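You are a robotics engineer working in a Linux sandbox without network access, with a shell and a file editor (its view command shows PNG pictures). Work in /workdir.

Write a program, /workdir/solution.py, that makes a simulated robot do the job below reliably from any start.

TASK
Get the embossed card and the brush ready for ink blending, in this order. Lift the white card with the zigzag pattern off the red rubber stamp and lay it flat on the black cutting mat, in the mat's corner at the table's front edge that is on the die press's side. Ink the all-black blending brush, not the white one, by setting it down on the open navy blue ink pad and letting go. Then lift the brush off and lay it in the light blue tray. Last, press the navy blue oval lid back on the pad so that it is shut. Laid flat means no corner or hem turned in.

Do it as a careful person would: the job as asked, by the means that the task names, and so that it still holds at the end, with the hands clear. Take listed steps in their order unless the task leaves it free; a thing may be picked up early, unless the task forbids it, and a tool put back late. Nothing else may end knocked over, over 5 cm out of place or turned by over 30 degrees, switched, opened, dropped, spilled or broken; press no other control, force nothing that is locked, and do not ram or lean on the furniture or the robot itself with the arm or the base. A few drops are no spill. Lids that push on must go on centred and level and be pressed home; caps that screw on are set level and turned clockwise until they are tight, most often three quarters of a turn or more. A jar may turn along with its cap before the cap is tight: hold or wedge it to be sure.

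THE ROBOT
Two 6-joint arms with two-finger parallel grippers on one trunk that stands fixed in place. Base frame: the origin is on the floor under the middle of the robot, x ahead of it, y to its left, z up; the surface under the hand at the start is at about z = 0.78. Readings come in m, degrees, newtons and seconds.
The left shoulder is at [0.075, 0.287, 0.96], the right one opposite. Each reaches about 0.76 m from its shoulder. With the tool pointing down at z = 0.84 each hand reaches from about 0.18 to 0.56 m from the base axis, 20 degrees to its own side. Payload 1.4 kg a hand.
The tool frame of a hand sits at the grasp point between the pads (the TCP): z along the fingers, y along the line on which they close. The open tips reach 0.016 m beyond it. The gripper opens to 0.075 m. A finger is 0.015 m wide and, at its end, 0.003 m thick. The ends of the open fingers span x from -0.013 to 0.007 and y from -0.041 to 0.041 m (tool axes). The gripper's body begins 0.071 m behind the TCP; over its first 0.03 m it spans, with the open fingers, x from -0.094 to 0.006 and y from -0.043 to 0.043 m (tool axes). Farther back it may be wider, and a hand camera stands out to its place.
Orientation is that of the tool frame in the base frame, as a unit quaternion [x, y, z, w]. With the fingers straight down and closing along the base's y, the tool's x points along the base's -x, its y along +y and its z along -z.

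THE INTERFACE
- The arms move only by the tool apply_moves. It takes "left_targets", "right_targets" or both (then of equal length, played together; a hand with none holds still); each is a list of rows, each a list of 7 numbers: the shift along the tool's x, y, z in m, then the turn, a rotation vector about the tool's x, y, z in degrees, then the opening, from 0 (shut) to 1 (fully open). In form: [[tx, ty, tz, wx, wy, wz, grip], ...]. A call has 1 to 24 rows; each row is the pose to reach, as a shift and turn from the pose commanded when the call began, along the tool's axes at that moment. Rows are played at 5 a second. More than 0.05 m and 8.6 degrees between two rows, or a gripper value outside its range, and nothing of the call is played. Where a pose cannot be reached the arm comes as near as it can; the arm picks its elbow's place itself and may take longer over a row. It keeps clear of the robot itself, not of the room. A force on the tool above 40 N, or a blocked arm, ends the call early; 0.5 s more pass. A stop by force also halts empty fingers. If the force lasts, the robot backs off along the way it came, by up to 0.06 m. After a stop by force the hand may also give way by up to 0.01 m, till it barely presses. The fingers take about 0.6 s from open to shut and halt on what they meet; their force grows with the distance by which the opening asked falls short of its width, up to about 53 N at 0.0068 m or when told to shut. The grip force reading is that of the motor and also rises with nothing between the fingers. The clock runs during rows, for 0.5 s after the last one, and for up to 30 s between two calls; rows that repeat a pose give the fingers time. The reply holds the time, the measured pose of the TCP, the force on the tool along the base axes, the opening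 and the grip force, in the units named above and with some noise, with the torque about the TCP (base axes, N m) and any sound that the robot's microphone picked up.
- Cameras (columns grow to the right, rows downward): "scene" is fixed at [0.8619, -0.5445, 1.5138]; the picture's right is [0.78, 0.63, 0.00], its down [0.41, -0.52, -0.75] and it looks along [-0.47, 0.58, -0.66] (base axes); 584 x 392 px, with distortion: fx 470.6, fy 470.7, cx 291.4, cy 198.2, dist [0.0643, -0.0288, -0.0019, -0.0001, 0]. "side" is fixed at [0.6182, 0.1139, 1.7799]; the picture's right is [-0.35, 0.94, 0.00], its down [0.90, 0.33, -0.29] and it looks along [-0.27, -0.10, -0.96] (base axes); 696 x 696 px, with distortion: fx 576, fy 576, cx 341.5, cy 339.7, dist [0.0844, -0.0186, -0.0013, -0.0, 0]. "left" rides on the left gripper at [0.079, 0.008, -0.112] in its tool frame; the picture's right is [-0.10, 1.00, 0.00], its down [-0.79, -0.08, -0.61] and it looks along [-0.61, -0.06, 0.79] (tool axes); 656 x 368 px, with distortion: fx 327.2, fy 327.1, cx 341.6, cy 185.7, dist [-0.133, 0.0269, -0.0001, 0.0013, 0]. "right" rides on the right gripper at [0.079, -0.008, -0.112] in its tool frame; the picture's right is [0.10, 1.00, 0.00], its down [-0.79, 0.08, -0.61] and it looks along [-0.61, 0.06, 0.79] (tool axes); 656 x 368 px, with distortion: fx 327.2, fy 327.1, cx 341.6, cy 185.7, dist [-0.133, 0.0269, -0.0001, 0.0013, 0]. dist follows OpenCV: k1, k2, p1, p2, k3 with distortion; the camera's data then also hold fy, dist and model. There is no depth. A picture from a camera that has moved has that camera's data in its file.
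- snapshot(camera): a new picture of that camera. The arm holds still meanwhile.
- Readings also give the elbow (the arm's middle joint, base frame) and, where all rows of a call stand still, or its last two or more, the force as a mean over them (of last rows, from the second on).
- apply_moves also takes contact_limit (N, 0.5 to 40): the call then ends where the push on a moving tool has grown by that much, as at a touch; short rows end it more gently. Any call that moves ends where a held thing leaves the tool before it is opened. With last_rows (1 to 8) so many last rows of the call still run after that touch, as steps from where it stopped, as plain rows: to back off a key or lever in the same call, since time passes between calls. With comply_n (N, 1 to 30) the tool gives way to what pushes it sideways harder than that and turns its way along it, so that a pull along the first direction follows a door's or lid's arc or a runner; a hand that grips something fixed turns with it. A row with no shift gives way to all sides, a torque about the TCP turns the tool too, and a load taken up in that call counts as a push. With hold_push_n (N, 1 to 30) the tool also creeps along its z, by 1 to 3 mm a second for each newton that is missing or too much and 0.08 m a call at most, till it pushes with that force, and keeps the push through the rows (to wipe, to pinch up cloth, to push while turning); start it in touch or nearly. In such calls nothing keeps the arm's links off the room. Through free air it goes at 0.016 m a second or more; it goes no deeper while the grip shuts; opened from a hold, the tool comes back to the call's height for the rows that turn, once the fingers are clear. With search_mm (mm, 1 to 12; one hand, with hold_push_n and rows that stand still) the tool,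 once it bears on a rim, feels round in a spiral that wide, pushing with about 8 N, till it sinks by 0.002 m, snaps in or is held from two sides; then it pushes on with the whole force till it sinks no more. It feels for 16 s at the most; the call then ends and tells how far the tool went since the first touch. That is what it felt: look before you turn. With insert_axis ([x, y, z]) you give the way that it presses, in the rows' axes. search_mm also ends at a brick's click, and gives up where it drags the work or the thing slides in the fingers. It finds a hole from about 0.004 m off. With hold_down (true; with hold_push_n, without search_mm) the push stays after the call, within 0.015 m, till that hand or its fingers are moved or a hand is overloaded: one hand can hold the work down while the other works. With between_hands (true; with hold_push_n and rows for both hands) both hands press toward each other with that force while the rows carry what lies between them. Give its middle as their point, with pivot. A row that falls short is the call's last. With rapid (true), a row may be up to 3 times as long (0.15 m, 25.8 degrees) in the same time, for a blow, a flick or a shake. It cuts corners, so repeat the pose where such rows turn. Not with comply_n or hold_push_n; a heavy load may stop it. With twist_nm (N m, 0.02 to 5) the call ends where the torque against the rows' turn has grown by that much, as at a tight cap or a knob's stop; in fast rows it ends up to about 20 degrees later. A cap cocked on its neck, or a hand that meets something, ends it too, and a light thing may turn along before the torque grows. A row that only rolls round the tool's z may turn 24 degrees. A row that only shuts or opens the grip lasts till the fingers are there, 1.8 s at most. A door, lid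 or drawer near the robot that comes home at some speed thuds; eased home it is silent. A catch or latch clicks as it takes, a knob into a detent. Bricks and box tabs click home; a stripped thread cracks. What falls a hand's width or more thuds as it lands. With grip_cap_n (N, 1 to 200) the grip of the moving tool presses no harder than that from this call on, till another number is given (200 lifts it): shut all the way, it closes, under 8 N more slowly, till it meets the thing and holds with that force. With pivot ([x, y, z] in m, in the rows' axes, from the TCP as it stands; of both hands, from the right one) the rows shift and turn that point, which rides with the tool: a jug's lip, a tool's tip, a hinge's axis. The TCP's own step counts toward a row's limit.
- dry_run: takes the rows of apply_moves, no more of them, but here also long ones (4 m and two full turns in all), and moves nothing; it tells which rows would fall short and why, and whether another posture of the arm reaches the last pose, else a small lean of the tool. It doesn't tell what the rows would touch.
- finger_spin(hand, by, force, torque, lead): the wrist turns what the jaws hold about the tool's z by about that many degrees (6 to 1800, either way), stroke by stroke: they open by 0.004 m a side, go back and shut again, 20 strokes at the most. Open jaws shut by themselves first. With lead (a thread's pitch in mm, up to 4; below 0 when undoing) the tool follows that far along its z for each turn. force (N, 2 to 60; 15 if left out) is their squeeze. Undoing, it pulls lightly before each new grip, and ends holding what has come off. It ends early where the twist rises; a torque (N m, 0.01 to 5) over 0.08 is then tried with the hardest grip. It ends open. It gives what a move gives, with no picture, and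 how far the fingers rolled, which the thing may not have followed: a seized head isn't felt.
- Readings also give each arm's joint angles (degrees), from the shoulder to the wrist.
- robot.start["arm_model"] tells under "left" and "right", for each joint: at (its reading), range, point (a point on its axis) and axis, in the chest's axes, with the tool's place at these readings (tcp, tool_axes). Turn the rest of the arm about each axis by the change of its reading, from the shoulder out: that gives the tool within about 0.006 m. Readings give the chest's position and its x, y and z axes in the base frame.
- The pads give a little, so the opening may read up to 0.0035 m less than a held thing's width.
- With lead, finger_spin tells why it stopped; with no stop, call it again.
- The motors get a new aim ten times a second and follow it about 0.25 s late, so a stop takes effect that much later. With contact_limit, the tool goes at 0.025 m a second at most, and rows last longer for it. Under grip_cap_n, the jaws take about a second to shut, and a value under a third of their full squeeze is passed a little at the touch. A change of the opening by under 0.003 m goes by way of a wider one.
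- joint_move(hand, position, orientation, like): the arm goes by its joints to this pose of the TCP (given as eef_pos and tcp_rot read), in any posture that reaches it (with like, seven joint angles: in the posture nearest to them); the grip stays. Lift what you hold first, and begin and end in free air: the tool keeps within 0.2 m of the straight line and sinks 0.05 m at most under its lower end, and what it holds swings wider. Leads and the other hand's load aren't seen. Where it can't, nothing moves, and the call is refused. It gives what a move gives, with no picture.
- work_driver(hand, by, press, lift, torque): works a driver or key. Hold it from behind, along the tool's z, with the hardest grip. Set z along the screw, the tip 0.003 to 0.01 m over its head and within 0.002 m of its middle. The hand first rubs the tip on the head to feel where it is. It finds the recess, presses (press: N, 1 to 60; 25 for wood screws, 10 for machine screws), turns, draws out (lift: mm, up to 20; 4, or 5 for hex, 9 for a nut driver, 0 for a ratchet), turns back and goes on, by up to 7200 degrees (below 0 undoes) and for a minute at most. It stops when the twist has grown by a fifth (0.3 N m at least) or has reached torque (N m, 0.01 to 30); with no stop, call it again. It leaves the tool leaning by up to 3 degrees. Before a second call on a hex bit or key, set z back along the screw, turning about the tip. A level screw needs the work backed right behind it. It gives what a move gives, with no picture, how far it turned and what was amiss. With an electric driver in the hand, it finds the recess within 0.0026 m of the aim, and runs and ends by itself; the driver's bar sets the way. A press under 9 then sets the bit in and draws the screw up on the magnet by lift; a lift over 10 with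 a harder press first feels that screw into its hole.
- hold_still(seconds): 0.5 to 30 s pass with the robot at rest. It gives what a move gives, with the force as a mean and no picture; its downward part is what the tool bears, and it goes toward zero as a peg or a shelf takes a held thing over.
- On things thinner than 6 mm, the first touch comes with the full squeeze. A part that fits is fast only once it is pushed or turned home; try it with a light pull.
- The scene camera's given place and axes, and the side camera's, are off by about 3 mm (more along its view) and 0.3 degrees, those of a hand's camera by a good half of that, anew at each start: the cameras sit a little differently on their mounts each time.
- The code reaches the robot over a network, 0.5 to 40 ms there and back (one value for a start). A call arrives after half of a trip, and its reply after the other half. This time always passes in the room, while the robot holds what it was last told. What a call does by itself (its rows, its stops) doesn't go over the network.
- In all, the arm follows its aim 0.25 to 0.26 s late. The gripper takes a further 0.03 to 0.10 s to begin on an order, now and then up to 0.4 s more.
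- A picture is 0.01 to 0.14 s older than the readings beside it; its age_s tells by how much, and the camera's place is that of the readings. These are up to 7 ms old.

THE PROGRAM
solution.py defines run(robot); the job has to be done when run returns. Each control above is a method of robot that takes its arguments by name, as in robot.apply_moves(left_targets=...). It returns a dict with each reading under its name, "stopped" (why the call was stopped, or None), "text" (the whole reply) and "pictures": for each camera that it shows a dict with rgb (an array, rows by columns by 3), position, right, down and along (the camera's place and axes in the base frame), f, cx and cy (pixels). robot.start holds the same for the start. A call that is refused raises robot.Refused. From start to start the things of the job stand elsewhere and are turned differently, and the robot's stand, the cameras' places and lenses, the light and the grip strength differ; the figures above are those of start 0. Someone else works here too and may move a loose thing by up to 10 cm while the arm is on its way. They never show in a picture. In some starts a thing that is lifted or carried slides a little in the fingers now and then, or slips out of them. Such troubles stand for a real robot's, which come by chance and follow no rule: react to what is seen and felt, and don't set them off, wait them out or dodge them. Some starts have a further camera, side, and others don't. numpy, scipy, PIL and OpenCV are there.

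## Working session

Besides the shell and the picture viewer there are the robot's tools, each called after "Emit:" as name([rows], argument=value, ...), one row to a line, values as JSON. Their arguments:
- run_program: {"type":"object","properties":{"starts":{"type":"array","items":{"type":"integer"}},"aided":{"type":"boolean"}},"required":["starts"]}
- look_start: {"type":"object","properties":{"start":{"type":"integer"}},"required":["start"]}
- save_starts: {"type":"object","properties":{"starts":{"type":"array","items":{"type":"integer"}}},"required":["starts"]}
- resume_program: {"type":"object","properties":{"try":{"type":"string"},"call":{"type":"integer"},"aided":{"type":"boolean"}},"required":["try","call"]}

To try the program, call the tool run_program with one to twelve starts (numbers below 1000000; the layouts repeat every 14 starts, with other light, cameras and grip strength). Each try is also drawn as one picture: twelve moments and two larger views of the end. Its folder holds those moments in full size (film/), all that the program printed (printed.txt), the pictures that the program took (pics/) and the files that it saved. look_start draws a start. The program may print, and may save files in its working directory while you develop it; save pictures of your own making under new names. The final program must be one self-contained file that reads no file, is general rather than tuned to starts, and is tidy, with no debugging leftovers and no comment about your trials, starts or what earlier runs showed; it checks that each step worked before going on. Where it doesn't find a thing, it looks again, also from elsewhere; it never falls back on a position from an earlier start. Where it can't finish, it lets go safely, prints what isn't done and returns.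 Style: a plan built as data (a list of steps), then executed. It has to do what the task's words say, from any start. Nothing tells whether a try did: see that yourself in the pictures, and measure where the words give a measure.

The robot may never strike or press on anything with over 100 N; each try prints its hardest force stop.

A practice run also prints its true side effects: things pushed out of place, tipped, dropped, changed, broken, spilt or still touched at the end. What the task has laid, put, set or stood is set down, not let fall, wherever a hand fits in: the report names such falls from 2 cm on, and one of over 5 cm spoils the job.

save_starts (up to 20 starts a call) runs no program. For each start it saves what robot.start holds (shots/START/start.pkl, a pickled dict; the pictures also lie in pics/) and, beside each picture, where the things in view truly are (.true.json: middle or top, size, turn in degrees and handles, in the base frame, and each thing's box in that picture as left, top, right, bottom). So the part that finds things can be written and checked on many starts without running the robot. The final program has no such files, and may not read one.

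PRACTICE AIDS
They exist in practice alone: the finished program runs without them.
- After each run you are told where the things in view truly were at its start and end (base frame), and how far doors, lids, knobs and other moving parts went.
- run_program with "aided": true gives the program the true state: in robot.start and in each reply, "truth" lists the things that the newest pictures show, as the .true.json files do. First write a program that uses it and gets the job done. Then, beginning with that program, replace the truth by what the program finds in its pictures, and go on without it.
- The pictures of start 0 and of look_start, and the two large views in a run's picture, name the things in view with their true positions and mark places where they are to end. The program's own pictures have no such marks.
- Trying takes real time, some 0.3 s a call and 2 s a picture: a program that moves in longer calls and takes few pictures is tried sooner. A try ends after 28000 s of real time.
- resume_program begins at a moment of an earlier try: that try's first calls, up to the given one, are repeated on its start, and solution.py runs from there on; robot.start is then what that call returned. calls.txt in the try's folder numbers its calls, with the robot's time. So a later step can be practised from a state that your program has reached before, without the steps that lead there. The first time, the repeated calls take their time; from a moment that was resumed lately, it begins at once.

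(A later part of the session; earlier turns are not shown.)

```bash
cd /workdir; cat src/d_arm.py src/h_plan.py src/z_dbg.py; cat dev/x_lid.py; cat build.sh final.sh
```

```text
# ---------------------------------------------------------------------------- arms

JOINTS = [0, 1, 3, 4, 5, 6]                             # the listed joints that really turn
LINK_MASSES = np.array([1.2, 0.9, 0.45, 0.4, 0.6])      # rough, for the sag under gravity
USUAL_SAG = np.array([0, 0.06, 0.06, 0.5, 0.3, 0.1]) * DEG
FRICTION_LAG = np.array([0.33, 0.7, 0.3, 0.18, 0.27, 0.27]) * DEG
FREE_PLAY = 0.16 * DEG      # either way, of the first joint; weight takes up that of the others

# The unknowns of an arm's reading error, and how large each is expected to be.
OFFSET, SAG, DRIFT, MOUNT, GRID = (slice(0, 6), slice(6, 12), slice(12, 15), slice(15, 18),
                                   slice(18, 21))
ERROR_SIZE = np.r_[np.array([0.4, 0.6, 0.6, 4, 4, 4]) * DEG,
                   np.array([0.01, 0.05, 0.1, 0.2, 0.3, 0.2]) * DEG,
                   [0.003] * 3, [0.0015] * 3, 0.02, 0.02, 0.5 * DEG]


def hand_solids(opening):
    """The gripper as convex solids in the tool frame: body, finger carriages and fingers."""
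    half = opening / 2
    solids = [box((-0.094, 0.006), (-0.046, 0.046), (-0.062, -0.09))]
    for s in (-1, 1):
        solids.append(box((-0.08, 0.005), (-s * 0.04, s * (half + 0.022)), (-0.056, -0.07)))
        solids.append(np.vstack([box((-0.005, 0.005), (s * half, s * (half + 0.003)), (TIP,)),
                                 box((-0.075, 0.005), (s * half, s * (half + 0.023)),
                                     (-0.048, -0.07))]))
    return solids


@lru_cache
def hand_points(opening):
    """Points all over the gripper and its camera, in the tool frame."""
    solids = hand_solids(opening) + [box((0.06, 0.11), (-0.025, 0.025), (-0.14, -0.099))]
    return np.vstack([np.linspace(a, b, 7) for solid in solids for a, b in combinations(solid, 2)])


def slanted(heading, slope, roll):
    """Tool axes with the fingers pointing along a heading and this far below the level."""
    return rot_z(heading) @ rot([0, slope - np.pi / 2, 0]) @ DOWN @ rot_z(roll)


class Arm:
    """One arm. Goals are true poses; the reading error is taken out on the way to the motors."""

    def __init__(self, body, side):
        self.body, self.side = body, side
        start = body.robot.start
        model = start["arm_model"][side]
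        chest = pose(np.array(start["chest axes"]).T, start["chest position"])
        axes = np.array(model["axis"])[JOINTS] @ chest[:3, :3].T
        self.axes = axes / np.linalg.norm(axes, axis=1, keepdims=True)
        self.pivots = apply(chest, np.array(model["point"])[JOINTS])
        self.home = np.array(model["at"])[JOINTS] * DEG
        self.limits = np.array(model["range"])[JOINTS].T * DEG + [[3 * DEG], [-3 * DEG]]
        self.limits[0, 2] = 24 * DEG        # keeps the elbow bent
        tool_axes = Rotation.from_matrix(np.array(model["tool_axes"]).T).as_matrix()
        self.home_tool = chest @ pose(tool_axes, model["tcp"])
        self.shoulder = self.pivots[0]
        self.outward = np.sign(self.shoulder[1])
        self.mount = None
        self.error = np.zeros(len(ERROR_SIZE))
        self.sightings = []
        self.command = self.read_pose()
        self.swivel = self.motors()[0]      # the first joint's angle, which trails its motor's
        self.lead = np.zeros(6)
        self.stopped = False
        self.barred = []                    # commands that the robot could not follow
        self.opening = self.reading("width")
        self.taken_at = None                # where it took what it holds, and with which opening

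    # ---- kinematics

    def chain(self, q):
        """The tool's pose, the joints' axes and a point on each axis at joint angles q."""
        T, axes, pivots = np.eye(4), [], []
        for axis, pivot, angle in zip(self.axes, self.pivots, q - self.home):
            axes.append(T[:3, :3] @ axis)
            pivots.append(apply(T, pivot))
            turn = rot(axis * angle)
            T = T @ pose(turn, pivot - turn @ pivot)
        return T @ self.home_tool, np.array(axes), np.array(pivots)

    def bent(self, q, error):
        """The angles that the joints truly have when the motors read q."""
        tool, axes, pivots = self.chain(q)
        centres = np.vstack([(pivots[1:5] + pivots[2:6]) / 2, apply(tool, [-0.035, 0, -0.09])])
        borne = np.triu(np.ones((6, 5)), -1) * LINK_MASSES
        moment = borne @ centres - borne.sum(1, keepdims=True) * pivots
        torque = 9.81 * (axes[:, 1] * moment[:, 0] - axes[:, 0] * moment[:, 1])
        return q + error[OFFSET] + (USUAL_SAG + error[SAG]) * torque

    def drift(self, error):
        """The shift that keeps the fingertips within millimetres of their first reading."""
        astray = self.chain(self.bent(self.home, error))[0][:3, 3] - self.home_tool[:3, 3]
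        return shift(*(error[DRIFT] - astray))

    def solve(self, goal, q=None):
        """The motor angles that bring the tool truly to a pose, or None if it is out of reach."""
        goal = inverse(self.drift(self.error)) @ goal
        if q is None:
            heading = self.heading(goal[:3, 3])
            q = np.array([heading * self.axes[0, 2], 0.6, 1.5, 0.8, np.pi / 2, 0])
            tool, axes, _ = self.chain(q)
            q[5] = difference(goal, tool)[3:] @ axes[5]
        sizes = [np.inf] * 4
        for _ in range(25):
            tool, axes, pivots = self.chain(self.bent(q, self.error))
            miss = difference(goal, tool) * [1, 1, 1, 0.2, 0.2, 0.2]
            sizes.append(np.linalg.norm(miss))
            if sizes[-1] < 5e-5:
                return q
            if sizes[-1] > 0.9 * sizes[-4]:
                break
            slope = np.vstack([np.cross(axes, tool[:3, 3] - pivots).T, 0.2 * axes.T])
            step = np.linalg.solve(slope.T @ slope + 1e-5 * np.eye(6), slope.T @ miss)
            q = np.clip(q + step * min(1, 0.5 / np.abs(step).max()), *self.limits)
        return None

    def reaches(self, *goals, margin=0.0, opening=FULL_OPENING):
        """Whether it can take all these poses, clear of the robot and of its joints' limits."""
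        return all(q is not None and self.is_clear(q, margin, opening)
                   for q in map(self.solve, goals))

    def is_clear(self, q, margin, opening):
        command = self.chain(q)[0]
        hand = apply(command, hand_points(opening)).T
        room = 0.025 + 0.15 * margin
        gaps = (np.abs(difference(command, T)) / np.repeat([0.02, 7 * DEG], 3) for T in self.barred)
        return ((np.abs(q - self.limits) >= margin * np.array([1, 1, 3, 1, 1, 1])).all()
                and ((hand[0] > STAND_FRONT + room) | (hand[2] > STAND_TOP)).all()
                and self.distance(hand).min() > 0.03 + room
                and all(gap.max() > 1 for gap in gaps))

    def heading(self, point):
        return np.arctan2(point[1] - self.shoulder[1], point[0] - self.shoulder[0])

    def distance(self, point):
        return np.hypot(point[1] - self.shoulder[1], point[0] - self.shoulder[0])

    # ---- readings

    def reading(self, name):
        return self.body.readings[f"{self.side}_{name}"]

    def read_pose(self):
        turn = Rotation.from_quat(self.reading("tcp_rot")).as_matrix()
        return pose(turn, self.reading("eef_pos"))

    def motors(self):
        """The motor angles, sharpened with the finer reading of the tool's place."""
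        q = np.array(self.reading("joint angles"))[JOINTS] * DEG
        tool, axes, pivots = self.chain(q)
        slope = np.cross(axes, tool[:3, 3] - pivots).T
        return q + np.linalg.pinv(slope, 0.02) @ (self.reading("eef_pos") - tool[:3, 3])

    def joints(self):
        """The motor angles less the free play."""
        q = self.motors()
        self.swivel = np.clip(self.swivel, q[0] - FREE_PLAY, q[0] + FREE_PLAY)
        return np.r_[self.swivel, q[1:]]

    def tool(self, q=None):
        """The best estimate of the tool's true pose, now or at motor angles q."""
        q = self.joints() if q is None else q
        return self.drift(self.error) @ self.chain(self.bent(q, self.error))[0]

    def balls(self):
        """The arm as a chain of (centre, radius) balls."""
        tool, _, p = self.chain(self.bent(self.joints(), self.error))
        hand = apply(tool, [[-0.044, 0, -0.08], [-0.044, -0.03, -0.06], [-0.044, 0.03, -0.06],
                            [-0.03, -0.04, -0.04], [0, -0.04, 0], [-0.03, 0.04, -0.04],
                            [0, 0.04, 0], [-0.03, 0, -0.13], [0.085, 0, -0.12], [0, 0, 0]])
        links = [(p[0] - [0, 0, 0.05], p[1], 0.07), (p[1], p[2], 0.065), (p[2], p[3], 0.075),
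                 (p[3], p[4], 0.06), (p[3], hand[0], 0.055), (hand[1], hand[2], 0.06),
                 (hand[3], hand[4], 0.025), (hand[5], hand[6], 0.025), (hand[7], hand[8], 0.025),
                 (hand[0], hand[9], 0.025)]
        return [(centre, radius) for a, b, radius in links for centre in np.linspace(a, b, 10)]

    # ---- seeing

    def look(self, mat=None):
        """A picture from the hand; if it shows the mat's grid, the error model learns from it."""
        view = View(self.body.robot.snapshot(camera=self.side)["pictures"][self.side])
        if self.mount is None:
            self.mount = inverse(self.chain(self.motors())[0]) @ view.pose
        view.pose = self.tool() @ self.camera()
        view.hide([apply(self.tool(), s) for s in hand_solids(self.reading("width"))],
                  self.body.other(self).balls(), margin=5)
        sighting = None if mat is None else locate_on_grid(view, mat)
        if sighting:
            self.learn(self.joints(), mat, *sighting)
            view.pose = self.tool() @ self.camera()
        return view

    def camera(self):
        """The camera's pose in the tool frame."""
        return shift(*self.error[MOUNT]) @ self.mount

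    def learn(self, q, mat, camera, covariance):
        """Refit the reading error to all sightings of the grid so far."""
        play = np.diag(np.r_[0.0008, 0.0008, 0.0005, [0.15 * DEG] * 3] ** 2)
        self.sightings.append((q, camera, np.linalg.inv(np.linalg.cholesky(covariance + play))))

        def misses(error):
            to_grid = flat(*error[GRID][:2], 0, error[GRID][2]) @ inverse(mat) @ self.drift(error)
            mount = shift(*error[MOUNT]) @ self.mount
            return np.array([
                difference(to_grid @ self.chain(self.bent(angles, error))[0] @ mount, seen)
                for angles, seen, _ in self.sightings])

        def residuals(error, squares):
            miss = misses(error)
            miss[:, :2] = 0 if squares is None else miss[:, :2] - squares
            scaled = np.concatenate([s[2] @ m for s, m in zip(self.sightings, miss)])
            return np.r_[scaled / (1 + (scaled / 3) ** 2) ** 0.25, error / ERROR_SIZE]

        refit = partial(least_squares, residuals, x_scale=ERROR_SIZE)
        error = self.error.copy()
        if len(self.sightings) <= 3:
            error = refit(error, args=(None,), max_nfev=12).x
            phase = np.angle(np.exp(2j * np.pi * misses(error)[:, :2] / GRID_PITCH).sum(0))
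            error[GRID][:2] -= phase * GRID_PITCH / (2 * np.pi)
        squares = np.round(misses(error)[:, :2] / GRID_PITCH) * GRID_PITCH
        self.error = refit(error, args=(squares,), max_nfev=8).x

    # ---- moving

    def play(self, commands, **options):
        """Send poses, as the motors read them, with the present opening."""
        for first in range(0, len(commands), 24):
            part = commands[first:first + 24]
            steps = [inverse(self.command) @ T for T in part]
            grip = float(np.clip(self.opening / FULL_OPENING, 0, 1))
            rows = [[*S[:3, 3].tolist(), *(rotvec(S[:3, :3]) / DEG).tolist(), grip] for S in steps]
            reply = self.body.note(self.body.robot.apply_moves(**{f"{self.side}_targets": rows},
                                                               **options))
            self.command = part[-1]
            fell_short = "out of reach" in reply["text"]
            if fell_short:
                self.barred.append(self.command)
            if fell_short or reply["stopped"]:
                self.command, self.lead, self.stopped = self.read_pose(), np.zeros(6), True
                why = reply["stopped"] or "out of reach"
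                raise StepFailed(f"the {self.side} arm did not get there ({why})")

    def aim(self, goal):
        q = self.solve(goal, self.joints())
        q = self.solve(goal) if q is None else q
        if q is None:
            raise StepFailed(f"the {self.side} arm cannot reach {np.round(goal[:3, 3], 3)}")
        return q

    def line_to(self, command, pace, least=1):
        step = difference(command, self.command)
        count = max(least, np.linalg.norm(step[:3]) / pace, np.linalg.norm(step[3:]) / (4 * pace))
        count = int(np.ceil(count))
        return [between(self.command, command, (i + 1) / count) for i in range(count)]

    def move(self, *goals, pace=0.02):
        """Go in straight lines, without minding the few millimetres that friction leaves."""
        for goal in goals:
            self.lead = np.zeros(6)
            self.play(self.line_to(self.chain(self.aim(goal))[0], pace))

    def swing(self, goal, pace=0.03):
        """Go a long way joint by joint, changing height evenly."""
        start, end = self.joints(), self.aim(goal)
        path = [self.chain(q)[0] for q in np.linspace(start, end, 61)]
        for T, z in zip(path, np.linspace(path[0][2, 3], path[-1][2, 3], 61)):
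            T[2, 3] = max(T[2, 3], z)
        commands, last = [], self.command
        for T, following in zip(path, path[1:]):
            step = difference(following, last)
            if np.linalg.norm(step[:3]) > pace or np.linalg.norm(step[3:]) > 4 * pace:
                commands.append(T)
                last = T
        self.lead = np.zeros(6)
        commands += [path[-1]] * 2
        self.play(self.line_to(commands[0], 0.035) + commands[1:])

    def settle(self, goal, within=0.0007, tries=8):
        """Creep onto a pose: lead each joint by its friction, then trim away what is left."""
        target = self.aim(goal)
        way = np.clip((target - self.joints()) / (0.4 * DEG), -1, 1)
        self.lead = way * FRICTION_LAG + (1 - np.abs(way)) * self.lead
        command, trim = self.chain(target + self.lead)[0], np.zeros(3)
        most = 0.002 + 0.018 * self.distance(goal[:3, 3])
        sweep = np.cross(self.axes[0], goal[:3, 3] - self.shoulder)
        for _ in range(tries):
            self.play(self.line_to(shift(*trim) @ command, 0.005, least=2))
            miss = (goal - self.tool())[:3, 3]
            if np.hypot(*miss[:2]) < within and abs(miss[2]) < 1.4 * within:
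                break
            way = np.clip(miss @ sweep / np.linalg.norm(sweep) / within, -1, 1) ** 3
            slack = way * FREE_PLAY - abs(way) * (self.motors()[0] - self.swivel)
            trim = np.clip(trim + (miss + slack * sweep) * [0.65, 0.65, 1.0], -most, most)
        TRACE('  settle', _, goal[:3, 3].round(4), (miss * 1000).round(1), (trim * 1000).round(1), self.reading('contact_force'))
        return miss

    def grip(self, opening, **options):
        self.opening = opening
        self.play([self.command] * 3, **options)
        return self.reading("width")

    def above(self, goal):
        """A pose at travelling height over this one, drawn in as far as the reach demands."""
        inward = -rot_z(self.heading(goal[:3, 3]))[:, 0]
        lifted = [shift(*inward[:2] * by, max(0, TRAVEL_Z - goal[2, 3])) @ goal
                  for by in (0, 0.02, 0.04, 0.07, -0.03)]
        return next((T for T in lifted if self.solve(T) is not None), None)

    def rise(self):
        lacking = TRAVEL_Z - self.tool()[2, 3]
        if lacking > 0.015:
            goal = self.above(self.tool())
            if goal is None:
                self.play(self.line_to(shift(z=lacking) @ self.command, 0.02))
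            else:
                self.move(goal)

    def travel(self, goal):
        """Go to a pose with the empty hand, over everything on the table."""
        way = difference(goal, self.tool())
        if np.hypot(*way[:2]) > 0.02 or np.linalg.norm(way[3:]) > 15 * DEG:
            self.rise()
            overhead = self.above(goal)
            self.swing(goal if overhead is None else overhead)
            if overhead is None or np.allclose(overhead, goal):
                return
        self.move(goal)

    def park(self):
        """Draw the hand aside, out of the cameras' and the other arm's way."""
        turn = rot_z(self.outward * 55 * DEG)
        goal = pose(turn @ DOWN, np.r_[self.shoulder[:2], TABLE_Z + 0.19] + turn @ [0.2, 0, 0])
        if apart(goal, self.tool()) > 0.03:
            self.travel(goal)

    def release(self, opening):
        """Open the fingers and draw them back along their own length."""
        self.taken_at = None
        self.grip(opening)
        start = self.tool()
        for back in (0.012, 0.035):
            if self.solve(start @ shift(z=-back), self.joints()) is not None:
                self.settle(start @ shift(z=-back), tries=1)

    def put_back(self):
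        """Set what is held down where it was taken; if the way there is barred, let go low down."""
        place, opening = self.taken_at
        try:
            self.move(shift(z=place[2, 3] + 0.035 - self.tool()[2, 3]) @ self.tool())
            self.swing(shift(z=0.035) @ place, pace=0.015)
            self.settle(place, tries=3)
        finally:
            self.release(opening)

    def recover(self):
        """After a mishap: let go of what is held, get clear and take up a known command again."""
        if self.taken_at and self.grip(0) > 0.0003:
            self.put_back()
        elif self.tool()[2, 3] < TRAVEL_Z - 0.03:
            if self.opening == 0:
                self.grip(self.reading("width") + 0.012)
            self.play(self.line_to(self.read_pose() @ shift(z=-0.03), 0.01))
        self.taken_at = None
        self.rise()
        if self.stopped:
            here = self.read_pose()
            self.body.note(self.body.robot.joint_move(
                hand=self.side, position=self.reading("eef_pos"),
                orientation=self.reading("tcp_rot"), like=self.reading("joint angles")))
            self.command, self.stopped = here, False


class Body:
    """The robot: its newest readings, its two arms and its fixed cameras."""

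    def __init__(self, robot):
        self.robot = robot
        self.readings = dict(robot.start)
        self.heard_snap = False
        self.arms = [Arm(self, "left"), Arm(self, "right")]
        self.cameras = [name for name in ("side", "scene") if name in robot.start["pictures"]]

    def note(self, reply):
        self.readings.update(reply)
        sounds = " ".join(line for line in reply["text"].splitlines() if line.startswith("heard"))
        self.heard_snap |= "snap" in sounds or "click" in sounds
        return reply

    def other(self, arm):
        return self.arms[arm is self.arms[0]]

    def nearest(self, T):
        return min(self.arms, key=lambda arm: arm.distance(T[:3, 3]))

    def overview(self):
        views = [View(self.robot.snapshot(camera=name)["pictures"][name]) for name in self.cameras]
        for view in views:
            view.hide(balls=[ball for arm in self.arms for ball in arm.balls()])
        return views


# ---------------------------------------------------------------------------- the plan

@dataclass
class Step:
    """A piece of the job. Its action checks its own result and raises StepFailed if it is amiss."""
    aim: str
    action: Callable
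    attempts: int


PLAN = [
    Step("find the cutting mat", find_mat, 2),
    Step("find the die press's side of the mat", find_press_side, 2),
    Step("lift the card off the stamp and lay it on the mat", move_card, 6),
    Step("have the card lie flat in the mat's corner", square_card, 4),
    Step("set the black brush down on the ink pad", ink_brush, 8),
    Step("lay the brush in the tray", put_brush_away, 8),
    Step("press the lid on the ink pad", shut_pad, 8),
    Step("see that the card still lies in the corner", square_card, 2),
]


def attempt(bench, aim, action, *arguments):
    """Run an action, and tell what went wrong if anything did. Gives whether it worked."""
    try:
        action(*arguments)
    except (StepFailed, bench.body.robot.Refused, np.linalg.LinAlgError, cv2.error) as trouble:
        print(f"Trying to {aim}: {trouble}")
        TRACE('FAILED', trouble)
        return False
    return True


def on_both_arms(bench, action):
    for arm in bench.body.arms:
        for _ in range(2):
            if attempt(bench, f"get the {arm.side} hand clear", action, arm):
                break


def carry_out(bench, step):
    for _ in range(step.attempts):
        TRACE('STEP', step.aim, bench.body.readings['time_s'])
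        if attempt(bench, step.aim, step.action, bench):
            return True
        on_both_arms(bench, Arm.recover)
    return False


def run(robot):
    bench = Bench(robot)
    left_to_do = list(PLAN)
    while left_to_do and carry_out(bench, left_to_do[0]):
        left_to_do.pop(0)
    on_both_arms(bench, Arm.park)
    print("Not done: " + "; ".join(step.aim for step in left_to_do) if left_to_do else "All done.")


import pickle, builtins
np.set_printoptions(suppress=True, linewidth=200, precision=4)
_OUT = open('out.txt', 'w')
_N = [0]
def TRACE(*a):
    builtins.print(f'[{_N[0]}]', *a, file=_OUT, flush=True)
class _Spy:
    def __init__(s, r): s._r = r; s.start = r.start; s.Refused = r.Refused; s.truth = {}; s._t(r.start)
    def _t(s, r):
        for t in r.get('truth', []):
            if t['name'] == 'ink pad lid' and abs(t['size'][0] - 0.098) > 0.003: continue
            if t['name'] in ('blending brush', 'ink pad', 'ink pad lid') and np.hypot(*t['centre'][:2]) > 0.66: continue
            if t['name'] == 'powder tray' and 'top' in t: continue
            s.truth.setdefault(t['name'], {}).update(t)
    def __getattr__(s, n):
        f = getattr(s._r, n)
        def g(**k):
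            r = f(**k); _N[0] += 1; s._t(r)
            if n != 'snapshot':
                x = [l for l in r['text'].split('\n') if not l.startswith(('time_s', 'left_', 'right_', 'chest', 'left joints', 'right joints'))]
                if x: TRACE('REPLY', r.get('time_s'), x)
            return r
        return g
def ERR(th, T, arm=None):
    if arm and SPY.truth: arm.look()
    t = SPY.truth.get({BRUSH: 'blending brush', PAD: 'ink pad', LID: 'ink pad lid', TRAY: 'powder tray', CARD: 'zigzag card', MAT: 'cutting mat', STAMP: 'rubber background stamp'}[th])
    s = f'at {T[:3, 3].round(3)} {yaw_of(T) / DEG:.0f}'
    if not t: return s
    if th is CARD:
        c = np.array(t['own_corners']); e = c[3] - c[0] + c[2] - c[1]; G = flat(*c.mean(0) - [0, 0, 0.001], np.arctan2(e[1], e[0])); x = f'z {c[:, 2]}'
    else:
        G = flat(*t['centre'], t['yaw'] * DEG + (th is MAT) * np.pi / 2); T = T @ shift(z=t['size'][2] / 2 - 0.001 * (th is BRUSH)); x = f"tilt {np.arccos(min(1, T[2, 2])) / DEG:.0f}/{t['tilt']}"
    return f'{s} ERR {((T - G)[:3, 3] * 1000).round(1)} {wrap(yaw_of(T) - yaw_of(G), th.period) / DEG:.1f} {x}'
def _save(v, tag, arm=None):
    d = dict(rgb=v.rgb, focal=v.focal, matrix=v.matrix, dist=v.dist, pose=v.pose, free=np.packbits(v.free), truth={k: dict(t) for k, t in SPY.truth.items()})
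    if arm: d.update(tool=arm.tool(), width=arm.reading('width'), error=arm.error, mount=arm.mount)
    d['rgb'] = cv2.imencode('.png', v.rgb)[1]
    pickle.dump(d, open(f'v{_N[0]:03d}_{tag}.pkl', 'wb'))
_look = Arm.look
def _l(self, *a, **k):
    n = len(self.sightings); before = self.tool()
    v = _look(self, *a, **k); _save(v, self.side, self)
    d = difference(self.tool(), before)
    TRACE('look', self.side, self.tool()[:3, 3].round(4), *(('grid', (d[:3] * 1000).round(1), (d[3:] / DEG).round(2), 'off', (self.error[OFFSET] / DEG).round(1), 'mnt', (self.error[MOUNT] * 1000).round(1)) if len(self.sightings) > n else ()))
    return v
Arm.look = _l
_ov = Body.overview
def _o(self):
    vs = _ov(self)
    for v, n in zip(vs, self.cameras): _save(v, n)
    return vs
Body.overview = _o
_run = run
def run(robot):
    global SPY
    SPY = _Spy(robot)
    try:
        _run(SPY)
    except Exception:
        import traceback; TRACE(traceback.format_exc()); raise
def run(robot):
    import pickle
    s0 = pickle.load(open('/workdir/shots/33/start.pkl', 'rb'))
    robot.start = {**s0, **robot.start, 'arm_model': s0['arm_model'], 'pictures': s0['pictures']}
    bench = Bench(robot); arm = bench.body.arms[1]
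    d = pickle.load(open('/workdir/runs/017_start33/v202_right.pkl', 'rb')); arm.error, arm.mount = d['error'], d['mount']
    L = flat(0.389, -0.173, 0.788, 63 * DEG); P = flat(0.389, -0.173, 0.78, 63 * DEG); arm.opening = 0
    def show(tag):
        v = arm.look(); T = fit([v], LID, L, np.array([.006,.006,.004,.04,.04,.1]), (24, 12, 6, 4)).pose; T = fit([v], LID_RING, T, np.array([.006,.006,.004,.04,.04,.1]), (7, 4)).pose
        TRACE(tag, arm.reading('contact_force'), arm.tool()[2, 3].round(4), T[:3, 3].round(4), SPY.truth['ink pad lid']['centre'], SPY.truth['ink pad lid']['tilt'], SPY.truth['ink pad']['centre'])
    show('held'); c = arm.command
    for depth in np.arange(0.004, 0.045, 0.004):
        arm.play(arm.line_to(shift(z=-depth) @ c, 0.003)); show(f'push {depth:.3f}')
    arm.play(arm.line_to(c, 0.005)); show('back')
    arm.grip(0.075); show('open')


#!/bin/bash
# usage: build.sh runfile  (debug build)
cd /workdir/src; cat [a-y]_*.py $([ -n "$1" ] && echo ../dev/$1) z_dbg.py > ../solution.py; python -m py_compile ../solution.py
#!/bin/bash
cd /workdir/src; cat [a-h]_*.py | grep -v 'TRACE(' | python -c "import sys; print(sys.stdin.read().rstrip())" > ../${1:-solution.py}; python -m py_compile ../${1:-solution.py}
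```

```bash
cd /workdir; cat src/a_head.py src/c_things.py src/e_bench.py
```

```text
"""Lay the card in the mat's corner, ink the black brush, put it in the tray, shut the ink pad.

The fixed cameras give the rough layout. Each arm measures its own reading error against the
cutting mat's grid, and every grasp and placement is aimed and checked with the hand's camera.
Lengths are in metres and angles in radians, in the base frame, unless a name says otherwise.
"""
from collections import defaultdict
from dataclasses import dataclass, replace
from functools import cached_property, lru_cache, partial
from itertools import chain, combinations, islice, product
from operator import itemgetter
from typing import Callable, NamedTuple

import cv2
import numpy as np
from scipy import ndimage
from scipy.optimize import least_squares
from scipy.spatial.transform import Rotation

DEG = np.pi / 180

TABLE_Z = 0.78
MAT_Z = TABLE_Z + 0.002
MAT_SIZE = (0.470, 0.622)
GRID_PITCH = 0.0127
STAND_FRONT, STAND_TOP = 0.15, 0.893    # the slab that the robot's arms stand on

TRAVEL_Z = TABLE_Z + 0.115              # of the TCP, over everything on the table
FULL_OPENING = 0.075
TIP = 0.016                             # how far the fingertips reach beyond the TCP
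DOWN = np.diag([-1.0, 1.0, -1.0])       # fingers down, closing along the base's y


class StepFailed(Exception):
    """This attempt at a step did not work; the step may be tried again."""


class NoGrasp(StepFailed):
    """As a thing lies now, no arm can take it to its place."""


class TargetUnseen(StepFailed):
    """With a thing in hand, the place where it is to go is not to be seen."""


# ---------------------------------------------------------------------------- geometry

def rot(vector):
    return cv2.Rodrigues(np.asarray(vector, float))[0]


def rot_z(angle):
    return rot([0, 0, angle])


def rotvec(matrix):
    return Rotation.from_matrix(matrix).as_rotvec()


def pose(turn=np.eye(3), place=(0, 0, 0)):
    T = np.eye(4)
    T[:3, :3], T[:3, 3] = turn, place
    return T


def shift(x=0.0, y=0.0, z=0.0):
    return pose(place=(x, y, z))


def flat(x, y, z, yaw):
    return pose(rot_z(yaw), (x, y, z))


def nudge(change):
    return pose(rot(change[3:]), change[:3])


def inverse(T):
    return pose(T[:3, :3].T, -T[:3, :3].T @ T[:3, 3])


def apply(T, points):
    return np.asarray(points, float) @ T[:3, :3].T + T[:3, 3]


def difference(A, B):
    """Shift and turn, along the base's axes, that take pose B to pose A."""
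    return np.r_[A[:3, 3] - B[:3, 3], rotvec(A[:3, :3] @ B[:3, :3].T)]


def between(A, B, part):
    step = difference(B, A) * part
    return pose(rot(step[3:]) @ A[:3, :3], A[:3, 3] + step[:3])


def yaw_of(T):
    return np.arctan2(T[1, 0], T[0, 0])


def wrap(value, period=2 * np.pi):
    return (value + period / 2) % period - period / 2


def apart(A, B):
    return np.linalg.norm(A[:2, 3] - B[:2, 3])


def box(xs, ys, zs):
    return np.array([[x, y, z] for x in xs for y in ys for z in zs], float)


# ---------------------------------------------------------------------------- the things

def ramp(value, zero, one):
    return np.clip((value - zero) / (one - zero), 0, 1)


def tinted(hue, pale, rich, brightest=9.0):
    """A colour test: how well hue, saturation and value fit, from 0 to 1."""
    return lambda h, s, v: (ramp(np.abs(wrap(h - hue, 360)), 20, 11) * ramp(s, pale, rich)
                            * ramp(v * s, 0.04, 0.08) * ramp(v, brightest + 0.15, brightest))


def grey(darkest, brightest):
    return lambda h, s, v: (ramp(v, darkest - 0.12, darkest) * ramp(v, brightest + 0.15, brightest)
                            * ramp(v * s, 0.11 + 0.1 * v, 0.06 + 0.1 * v))


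def oval(length, width, z, x=0.0, count=72):
    angle = np.linspace(0, 2 * np.pi, count, endpoint=False)
    return np.c_[x + length / 2 * np.cos(angle), width / 2 * np.sin(angle), np.full(count, z)]


def slab(length, width, height, corner):
    rim = oval(2 * corner, 2 * corner, 0, count=16)
    x, y = length / 2 - corner, width / 2 - corner
    return np.vstack([rim + centre for centre in box((-x, x), (-y, y), (0, height))])


def brush_solids():
    """The head, then the handle piece by piece: each rib of it is (x, z, girth) in millimetres."""
    spine = [(-77.5, 7.6, 3), (-66.7, 9.2, 9), (-56.7, 11, 12.6), (-44.7, 12.6, 14.3),
             (-33.7, 14.5, 14.2), (-21.7, 16.3, 12), (-9.7, 17.7, 8.5), (2.3, 18.5, 6.4),
             (16.3, 19, 6), (34.3, 18, 7.3)]
    ribs = [oval(girth, girth, x, count=16)[:, [2, 0, 1]] + [0, 0, z]
            for x, z, girth in np.array(spine) / 1000]
    head = [oval(*HEAD_SIZE * size, z, BRUSH_HEAD, 36)
            for z, size in ((0, 0.89), (0.0138, 1), (0.0186, 0.88), (0.0224, 0.6), (0.0245, 0.2))]
    return [np.vstack(head)] + [np.vstack(pair) for pair in zip(ribs, ribs[1:])]


# How far a fit may take a pose, along and about the thing's own axes.
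ON_LEVEL = (0.02, 0.02, 0.0015, 1e-5, 1e-5, 0.3)
FLUSH = (0.02, 0.02, 1e-5, 1e-5, 1e-5, 0.3)
IN_HAND = (0.006, 0.002, 0.002, 0.01, 0.04, 0.1)


@dataclass(eq=False)
class Thing:
    """How a thing looks. Its frame lies in the middle of its foot, with x along its length."""
    name: str
    solids: list            # convex clouds of points
    colour: Callable
    contrast: tuple         # weights of log red, green, blue: their sum drops by 1 at the outline
    grain: float            # the step of a search for it
    enough: float = 0.65    # the share of its outline in sight that has to match
    least_seen: float = 0.7     # the share of it that a search has to have in sight
    period: float = np.pi   # it looks the same after this turn
    ceiling: float = np.inf
    is_line: bool = False
    freedom: tuple = ON_LEVEL

    def placed(self, T):
        return [apply(T, solid) for solid in self.solids]

    def level(self, view):
        return np.minimum(np.log(view.balanced + 0.03) @ np.float32(self.contrast), self.ceiling)


CARD_SIZE = np.array([0.140, 0.108])
STAMP_SIZE, STAMP_Z = 0.152, MAT_Z + 0.006
BRUSH_HEAD, BRUSH_HEEL = 0.0535, 0.033      # the middle and the rear end of the bristles
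HEAD_SIZE, BRUSH_NECK = np.array([0.0485, 0.0346]), (0.011, 0, 0.019)
BRUSH_ROLLS = (0, 80, -80, 105, -105, 130, -130, 155, -155, 180)    # degrees, as after a fall
FELT_SIZE, FELT_HEIGHT = np.array([0.0844, 0.0534]), 0.014
ON_ITS_HEEL = pose(rot([0, -8.5 * DEG, 0])) @ shift(-BRUSH_HEEL)   # as it leans on the pad
LID_HEIGHT, LID_SEAT = 0.012, 0.008         # the seat: the height of its foot, loose on the pad
TRAY_INSIDE, TRAY_FLOOR = np.array([0.170, 0.125]), 0.003

NAVY, GREEN = tinted(230, 0.06, 0.14), tinted(160, 0.12, 0.2)
MAT = Thing("cutting mat", [slab(*MAT_SIZE, 0.002, 0.012)], grey(0, 0.7), (-1.2, -1.2, 0), 0.008,
            enough=0.55, least_seen=0.33)
STAMP = Thing("rubber stamp", [slab(STAMP_SIZE, STAMP_SIZE, 0.006, 0.002)],
              tinted(12, 0.15, 0.3, 0.62), (2.5, -1.25, -1.25), 0.004,
              enough=0.3, least_seen=0.5, period=np.pi / 2)
CARD = Thing("card", [slab(*CARD_SIZE, 0.001, 0.0005)], grey(0.5, 9), (0, 1, 1), 0.003,
             enough=0.6, least_seen=0.55)
BRUSH = Thing("black brush", brush_solids(), grey(0, 0.4), (0.3, 0.3, -2.4), 0.0025,
              period=2 * np.pi)
PAD = Thing("ink pad", [np.vstack([oval(*FELT_SIZE, z) for z in (0.0103, FELT_HEIGHT)])],
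            tinted(230, 0.12, 0.25), (-1.8, -1.8, 2.4), 0.0025, enough=0.75)
LID = Thing("lid", [np.vstack([oval(0.0977, 0.0673, z) for z in (0, LID_HEIGHT)])],
            NAVY, (-2.7, -2.7, 4.4), 0.003)
LID_RING = Thing("lid's white ring", [oval(0.0908, 0.0598, LID_HEIGHT)], NAVY, (3, 3, 0), 0,
                 is_line=True)
TRAY = Thing("tray", [slab(0.179, 0.134, 0.020, 0.012)], tinted(199, 0.08, 0.18), (-5, 0, 5), 0.007,
             enough=0.48, least_seen=0.5, ceiling=1.2)

UNSEEN = 0.3        # what a hidden stretch of an outline counts for in a search


@lru_cache
def rolled(roll):
    """The pose of the brush when it lies rolled over by so many degrees, its neck where it was."""
    points = np.vstack(BRUSH.solids) - BRUSH_NECK
    turns = (rot([0, pitch * DEG, 0]) @ rot([roll * DEG, 0, 0]) for pitch in range(-5, 6))
    turn = max(turns, key=lambda R: (points @ R[2]).min())
    return pose(turn, [BRUSH_NECK[0], 0, -(points @ turn[2]).min()] - turn @ BRUSH_NECK)


@lru_cache
def shape(thing, roll):
    return replace(thing, solids=thing.placed(rolled(roll)), freedom=FLUSH) if roll else thing


def outline(project, thing, T, most=300):
    """Points of the thing, in its own frame, on its projected outline, and the outward normals."""
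    hulls = []
    for solid in thing.solids:
        pixels = project(apply(T, solid)).astype(np.float32)
        order = cv2.convexHull(pixels, returnPoints=False)[:, 0]
        order = np.r_[order, order[0]]
        hulls.append((solid[order], pixels[order]))
    points, normals = [], []
    for corners, pixels in hulls:
        run = np.diff(pixels, axis=0)
        lengths = np.linalg.norm(run, axis=1) + 1e-6
        ends = np.r_[0, np.cumsum(lengths)]
        for along in np.arange(1.5, ends[-1] - 0.1, max(3, ends[-1] / most)):
            i = np.searchsorted(ends, along) - 1
            part = (along - ends[i]) / lengths[i]
            normal = np.array([run[i, 1], -run[i, 0]]) / lengths[i]
            outside = tuple((pixels[i] + part * run[i] + normal).tolist())
            if all(cv2.pointPolygonTest(other, outside, False) < 0 for _, other in hulls):
                points.append(corners[i] + part * (corners[i + 1] - corners[i]))
                normals.append(normal)
    return np.reshape(points, (-1, 3)), np.reshape(normals, (-1, 2))


def edge_maps(view, thing, spots):
    """For 16 outward directions, how much each spot of a level looks like the thing's outline."""
    pixels, way = view.project(spots), view.pose[:3, 3] - spots
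    like, free = view.sample(thing.colour(*view.hsv), pixels)
    level = view.sample(thing.level(view), pixels)[0]
    steep = ramp(way[..., 2] / np.linalg.norm(way, axis=2), 0.2, 0.4)
    layers = np.float32(np.dstack([like, level, free * steep * (spots[..., 0] > STAND_FRONT)]))
    maps = []
    for x, y, _ in oval(2, 2, 0, count=16):
        shifts = (np.float32([[1, 0, cells * x], [0, 1, cells * y]]) for cells in (1.6, -1.6, -2.6))
        inner, outer, beyond = (cv2.warpAffine(layers, s, spots.shape[1::-1]) for s in shifts)
        seen = np.minimum(inner[..., 2], beyond[..., 2])
        drop = inner[..., 1] - np.maximum(outer[..., 1], beyond[..., 1])
        maps.append(seen * inner[..., 0] * ramp(drop, 0.3, 1) + (1 - seen) * UNSEEN)
    return np.float32(maps)


def search(view, thing, around, reach):
    """The pose that best fits a picture, within reach of a level frame, and a score up to 1."""
    step = thing.grain
    points, normals = outline(lambda p: p[:, :2] / 0.0015, thing, np.eye(4), most=64)
    half = int(np.hypot(*points[:, :2].T).max() / step) + 2
    xs, ys = (step * np.arange(-int(r / step) - half, int(r / step) + half + 1)
              for r in np.broadcast_to(reach, 2))
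    height = np.vstack(thing.solids)[:, 2].mean()
    maps = edge_maps(view, thing, apply(around, np.stack(np.meshgrid(xs, ys, height), -1)[:, :, 0]))
    outward, best = np.arctan2(normals[:, 1], normals[:, 0]), (None, -1)
    for yaw in np.linspace(0, thing.period, int(thing.period * half / 1.5), endpoint=False):
        cells = np.round((points @ rot_z(yaw).T)[:, :2] / step).astype(int) + half
        ways = np.round((outward + yaw) * 8 / np.pi).astype(int) % 16
        score = np.zeros((len(ys) - 2 * half, len(xs) - 2 * half), np.float32)
        for way, (column, row) in zip(ways, cells):
            score += maps[way, row:row + score.shape[0], column:column + score.shape[1]]
        score = cv2.GaussianBlur(score, (3, 3), 0.5) / len(points)
        row, column = np.unravel_index(score.argmax(), score.shape)
        if score[row, column] > best[1]:
            best = around @ flat(xs[column + half], ys[row + half], 0, yaw), score[row, column]
    return best


def edges(view, thing, T, reach):
    """Look across the expected outline for the real one, up to so many pixels away.

    Gives the matched points, their normals, the pixels found, and the counts of the outline's
    points that are in sight and in all.
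    """
    points, normals = outline(view.project, thing, T)
    if not len(points):
        return points, normals, normals, 0, 1
    clear = int(np.clip(0.012 * view.focal / np.linalg.norm((view.pose - T)[:3, 3]), 6, 30))
    clear = 6 if thing.is_line else clear       # half pixels outside in which the drop must last
    steps = 0.5 * np.arange(-2 * reach - 6, 2 * reach + clear + 1)
    lines = view.project(apply(T, points))[:, None] + normals[:, None] * steps[:, None]
    like, free = view.sample(thing.colour(*view.hsv), lines)
    colours, level = (view.sample(image, lines)[0] for image in (view.balanced, thing.level(view)))
    at = np.arange(4 * reach + 1) + 6
    outside = np.where(free, level, -np.inf)[:, at[:, None] + np.arange(6, clear + 1)].max(2)
    if thing.is_line:
        strength = -ndimage.gaussian_filter1d(colours.mean(2), 1.8, axis=1, order=2)
        drop = level[:, at] - np.maximum(level[:, at - 6], outside)
    else:
        strength = np.linalg.norm(ndimage.gaussian_filter1d(colours, 1.8, axis=1, order=1), axis=2)
        drop = level[:, at - 6] - outside
    both_free = free[:, at - 6] & free[:, at + 6]
    fitting = like[:, at - 6] * ramp(drop, 0.3, 1) * both_free
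    rows, best = np.arange(len(points)), (strength[:, at] * fitting).argmax(1)
    before, peak, after = (strength[rows, at[best] + i] for i in (-1, 0, 1))
    fine = np.clip((after - before) / np.maximum(4 * peak - 2 * before - 2 * after, 1e-9), -1, 1)
    found = lines[rows, at[best]] + 0.5 * fine[:, None] * normals
    in_sight = both_free[:, 2 * reach]
    good = in_sight & (fitting[rows, best] > 0.25)
    return points[good], normals[good], found[good], in_sight.sum(), len(points)


class Sighting(NamedTuple):
    pose: np.ndarray
    matched: float      # the share of the outline in sight that fits
    in_sight: float     # the share of the outline that is in sight
    roll: int = 0       # degrees, of a brush that has fallen over

    def merit(self):
        return self.matched * self.in_sight ** 0.5


def fit(views, thing, T, reaches, freedom=None):
    """Draw a pose onto the outline seen, looking across it by so many pixels in each round."""
    change, prior = np.zeros(6), np.array(freedom or thing.freedom) ** -2
    for reach in reaches:
        matches = [edges(view, thing, T @ nudge(change), reach) for view in views]

        def misses(x):
            return np.concatenate([
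                ((view.project(apply(T @ nudge(x), points)) - found) * normals).sum(1)
                for view, (points, normals, found, _, _) in zip(views, matches)])

        for scale in np.geomspace(reach / 2, 0.8, 6):
            miss = misses(change)
            slope = np.stack([(misses(change + e) - miss) / 1e-5 for e in np.eye(6) * 1e-5], 1)
            weighted = slope * (0.3 / (1 + (miss / scale) ** 2))[:, None]
            change = change - np.linalg.solve(weighted.T @ slope + np.diag(prior),
                                              weighted.T @ miss + change * prior)
    in_sight = sum(m[3] for m in matches)
    matched = (np.abs(misses(change)) < 2).sum()
    return Sighting(T @ nudge(change), matched / (in_sight + 5), max(m[3] / m[4] for m in matches))


def fit_brush(view, T, reaches, last_roll):
    """Fit the brush at each roll. Some look alike, but upright its head's glossy back glints."""
    fits = {roll: fit([view], shape(BRUSH, roll), T, reaches)._replace(roll=roll)
            for roll in BRUSH_ROLLS}
    back = [oval(*HEAD_SIZE * size, 0.022, BRUSH_HEAD) for size in np.linspace(0.05, 0.7, 12)]
    light, free = view.sample(view.balanced.min(2), view.project(apply(fits[0].pose, back)))
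    if free.mean() < 0.9:
        return fits[last_roll]
    favour = {last_roll: 0.1, 0: 0.15 if light[free].max() > np.median(light) + 0.2 else -0.03}
    return max(fits.values(), key=lambda s: s.merit() + favour.get(s.roll, 0))


# ---------------------------------------------------------------------------- finding things

def viewpoint(spot, turn, z=TRAVEL_Z):
    """The pose with these tool axes and height from which the hand's camera sees a spot well."""
    camera, way = turn @ [0.079, 0, -0.112], turn @ [-0.45, 0, 0.89]
    return pose(turn, spot - camera - way * (spot[2] - z - camera[2]) / way[2])


def viewpoints(arm, spot, slopes_and_rolls):
    poses = (viewpoint(spot, slanted(arm.heading(spot), slope * DEG, roll * DEG * arm.outward))
             for slope, roll in slopes_and_rolls)
    return (T for T in poses if arm.reaches(T))


GRID_VIEWS = [(85, 0), (80, -60), (65, 0), (80, 60), (55, 80), (55, -60), (52, 0), (42, 80)]
CLOSE_VIEWS = [(90, 90), (90, -45), (90, 0), (75, 95), (75, -95), (60, 95), (60, -95), (45, 95),
               (45, -95), (33, 95), (33, -95)]
TABLE_SWEEP = [(45, 70), (5, 70), (0, 90), (-50, 90), (-45, 70)]     # (heading, slope) in degrees
FAR_SWEEP = [(60, 52), (30, 52), (-10, 52), (0, 80)]


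class Bench:
    """What is known of the things on the table, and the ways of finding out more."""

    def __init__(self, robot):
        self.body = Body(robot)
        self.places = {}
        self.rolls = defaultdict(int)
        self.doubted = set()        # things that a close look did not find where expected
        self.calibrated = set()
        self.grid = None            # the mat as first seen: the frame that the arms calibrate in
        self.press_side = None      # 1 if the die press is left of the mat, -1 if right

    def solids(self, thing):
        return shape(thing, self.rolls[thing]).placed(self.places[thing])

    def forget(self, thing):
        """Give up a thing's place, so that it is looked for again, and from elsewhere first."""
        del self.places[thing]
        self.doubted ^= {thing}

    def resting(self, thing, T):
        """The pose in which a thing lies at this place, given what is under it."""
        def over(support, point=(0, 0, 0)):
            known = support in self.places
            return apply(inverse(self.places[support]) @ T, point)[:2] if known else np.ones(2)

        level = flat(*T[:2, 3], TABLE_Z, yaw_of(T))
        if thing is CARD and np.abs(over(STAMP)).max() < STAMP_SIZE / 2:
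            return shift(z=STAMP_Z - TABLE_Z) @ level
        if thing is BRUSH and np.linalg.norm(over(PAD, (BRUSH_HEEL, 0, 0)) / FELT_SIZE) < 0.55:
            return level @ shift(BRUSH_HEEL, 0, FELT_HEIGHT) @ ON_ITS_HEEL
        if thing is BRUSH and (np.abs(over(TRAY)) < TRAY_INSIDE / 2).all():
            return shift(z=TRAY_FLOOR) @ level
        if thing is LID and np.linalg.norm(over(PAD)) < 0.02:
            return shift(z=LID_SEAT) @ level
        return shift(z=MAT_Z - TABLE_Z) @ level if thing in (CARD, STAMP) else level

    def wide_views(self, ways, fixed_first=True):
        """Sets of pictures of the whole table: from the fixed cameras, then from each hand."""
        for source in [None] * fixed_first + self.body.arms + [None] * (not fixed_first):
            for arm in self.body.arms:
                arm.park()
            yield self.body.overview() if source is None else self.sweep(source, ways)

    def sweep(self, arm, ways):
        views, arm.opening = [], FULL_OPENING
        for heading, slope in ways:
            turn = slanted(arm.outward * heading * DEG, slope * DEG, 0)
            ahead = rot_z(arm.outward * heading * DEG)[:2, 0]
            goal = pose(turn, np.r_[arm.shoulder[:2] + 0.28 * ahead, TABLE_Z + 0.2])
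            if arm.reaches(goal):
                arm.travel(goal)
                views.append(arm.look())
        return views

    def find(self, thing):
        """Where a thing is; if that is not known, its part of the table is searched."""
        if thing in self.places:
            return self.places[thing]
        if thing is MAT:
            around, reach = shift(0.7, 0, TABLE_Z), (0.25, 0.7)
        elif thing in (CARD, STAMP):
            around, reach = shift(z=0.004) @ self.find(MAT), np.array(MAT_SIZE) / 2 + 0.02
        else:
            around, reach = shift(0.39, 0, TABLE_Z), (0.23, 0.6)
        for views in self.wide_views(TABLE_SWEEP, thing not in self.doubted):
            sightings = [s for view in views for s in self.spot(view, thing, around, reach)]
            if sightings:
                self.places[thing] = max(sightings, key=Sighting.merit).pose
                return self.places[thing]
        raise StepFailed(f"the {thing.name} is not to be seen")

    def spot(self, view, thing, around, reach):
        """Search one picture for a thing. Gives the sure sightings."""
        rolls = BRUSH_ROLLS[:3] if thing is BRUSH else [0]
        finds = (search(view, shape(thing, roll), around, reach) for roll in rolls)
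        promising = UNSEEN + 0.23 * thing.enough
        sightings = (self.sight(view, thing, T) for T, score in finds if score > promising)
        return [s for s in sightings if s.matched > thing.enough and s.in_sight > thing.least_seen]

    def sight(self, view, thing, T):
        """Fit a thing that is expected near a pose."""
        pixels = thing.grain * 3 * view.focal / np.linalg.norm((view.pose - T)[:3, 3])
        first = int(np.clip(pixels, 5, 24))
        reaches = first, first // 2 + 1, 4
        if thing is BRUSH:
            rough = fit_brush(view, self.resting(BRUSH, T), reaches, self.rolls[BRUSH])
            sighting = fit_brush(view, self.resting(BRUSH, rough.pose), reaches, self.rolls[BRUSH])
        else:
            sighting = fit([view], thing, self.resting(thing, T), reaches)
        TRACE('   fit', thing.name, sighting.roll, round(sighting.matched, 2), round(sighting.in_sight, 2), ERR(thing, sighting.pose))
        return sighting

    def measure(self, view, thing):
        """Place a known thing anew from a close picture. Gives how far it was off, or None."""
        before = self.places[thing]
        sighting = self.sight(view, thing, before)
        if sighting.matched < thing.enough or sighting.in_sight < 0.3:
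            nearby = self.spot(view, thing, flat(*before[:3, 3], 0), 0.14)
            sighting = max(nearby, key=Sighting.merit, default=sighting)
        if sighting.matched < 0.8 * thing.enough or sighting.in_sight < 0.3:
            return None
        turned = yaw_of(sighting.pose) - yaw_of(before)
        self.places[thing] = sighting.pose @ pose(rot_z(wrap(turned, thing.period) - turned))
        self.rolls[thing] = sighting.roll
        return apart(sighting.pose, before)

    def crowding(self, solids, others=()):
        """How far these solids reach over the cluttered mat, the robot's stand or other things."""
        points = np.vstack(solids)
        depths = [STAND_FRONT + 0.01 - points[:, 0]]
        for other, margin in [(MAT, -0.01)] + [(other, 0.01) for other in others]:
            half = np.vstack(other.solids)[:, :2].max(0) + margin
            depths.append((half - np.abs(apply(inverse(self.find(other)), points)[:, :2])).min(1))
        return np.max(depths, initial=0)

    def free_places(self, thing, others):
        """Poses near a thing, the nearest first, in which it would lie on the bare table."""
        here = flat(*self.places[thing][:2, 3], TABLE_Z, yaw_of(self.places[thing]))
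        steps = np.linspace(-0.12, 0.12, 7)
        ways = sorted((10 * np.hypot(x, y) + abs(turn), x, y, turn)
                      for x, y, turn in product(steps, steps, np.linspace(-90, 90, 7) * DEG))
        places = [(cost, here @ flat(x, y, 0, turn)) for cost, x, y, turn in ways]
        return [(cost, T) for cost, T in places if not self.crowding(thing.placed(T), others)]

    def inspect(self, arm, thing, turn=None):
        """Go and measure a thing from close by, from other sides if need be. Gives the picture."""
        spot = self.find(thing)[:3, 3]
        self.prepare(arm)
        first = [] if turn is None else [T for T in [viewpoint(spot, turn)] if arm.reaches(T)]
        for goal in chain(first, islice(viewpoints(arm, spot, CLOSE_VIEWS), 2)):
            arm.rise()
            arm.opening = FULL_OPENING
            arm.travel(goal)
            view = arm.look()
            if self.measure(view, thing) is not None:
                return view
        self.forget(thing)
        raise StepFailed(f"the {thing.name} is not where it was seen before")

    def prepare(self, arm):
        """Clear the way for an arm; before its first job, let it learn its error from the grid."""
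        self.body.other(arm).park()
        if arm in self.calibrated:
            return
        spot = apply(self.grid, [0.07 - MAT_SIZE[0] / 2, arm.outward * (MAT_SIZE[1] / 2 - 0.08), 0])
        arm.opening, looks = FULL_OPENING, {}
        for goal in islice(viewpoints(arm, spot, GRID_VIEWS), 5):
            arm.travel(goal)
            looks[arm.look(self.grid)] = arm.joints()
        for view, q in looks.items():
            view.pose = arm.tool(q) @ arm.camera()
        mat, matched, *_ = fit(list(looks), MAT, self.places[MAT], (30, 12, 4))
        TRACE('mat by hand', round(matched, 2), ERR(MAT, mat))
        if matched > 0.5:   # the grid leaves a shift by whole squares open; the edges settle it
            arm.error[DRIFT] += spot - apply(mat @ inverse(self.places[MAT]), spot)
        self.calibrated.add(arm)


def find_mat(bench):
    mat = bench.find(MAT)
    if mat[:2, 0] @ mat[:2, 3] < 0:
        mat = mat @ pose(rot_z(np.pi))      # its x then points away from the table's front edge
    bench.places[MAT], bench.grid = mat, shift(z=MAT_Z - TABLE_Z) @ mat


def find_press_side(bench):
    """The die press is the one large green thing beside the mat."""
    areas = {1: 0, -1: 0}                   # square centimetres
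    for views in bench.wide_views(FAR_SWEEP):
        for side, view in product(areas, views):
            spots = np.meshgrid(np.arange(-0.5, 0.35, 0.01), side * np.arange(0.33, 1, 0.01), 0.04)
            pixels = view.project(apply(bench.grid, np.stack(spots, -1)[:, :, 0]))
            like, free = view.sample(GREEN(*view.hsv), pixels)
            green = ndimage.binary_opening(free & (like > 0.5), np.ones((3, 3)))
            areas[side] = max(areas[side], green.sum())
        side = max(areas, key=areas.get)
        if areas[side] > 30 + 2 * areas[-side]:
            bench.press_side = side
            return
    raise StepFailed("the die press is not to be seen")
```

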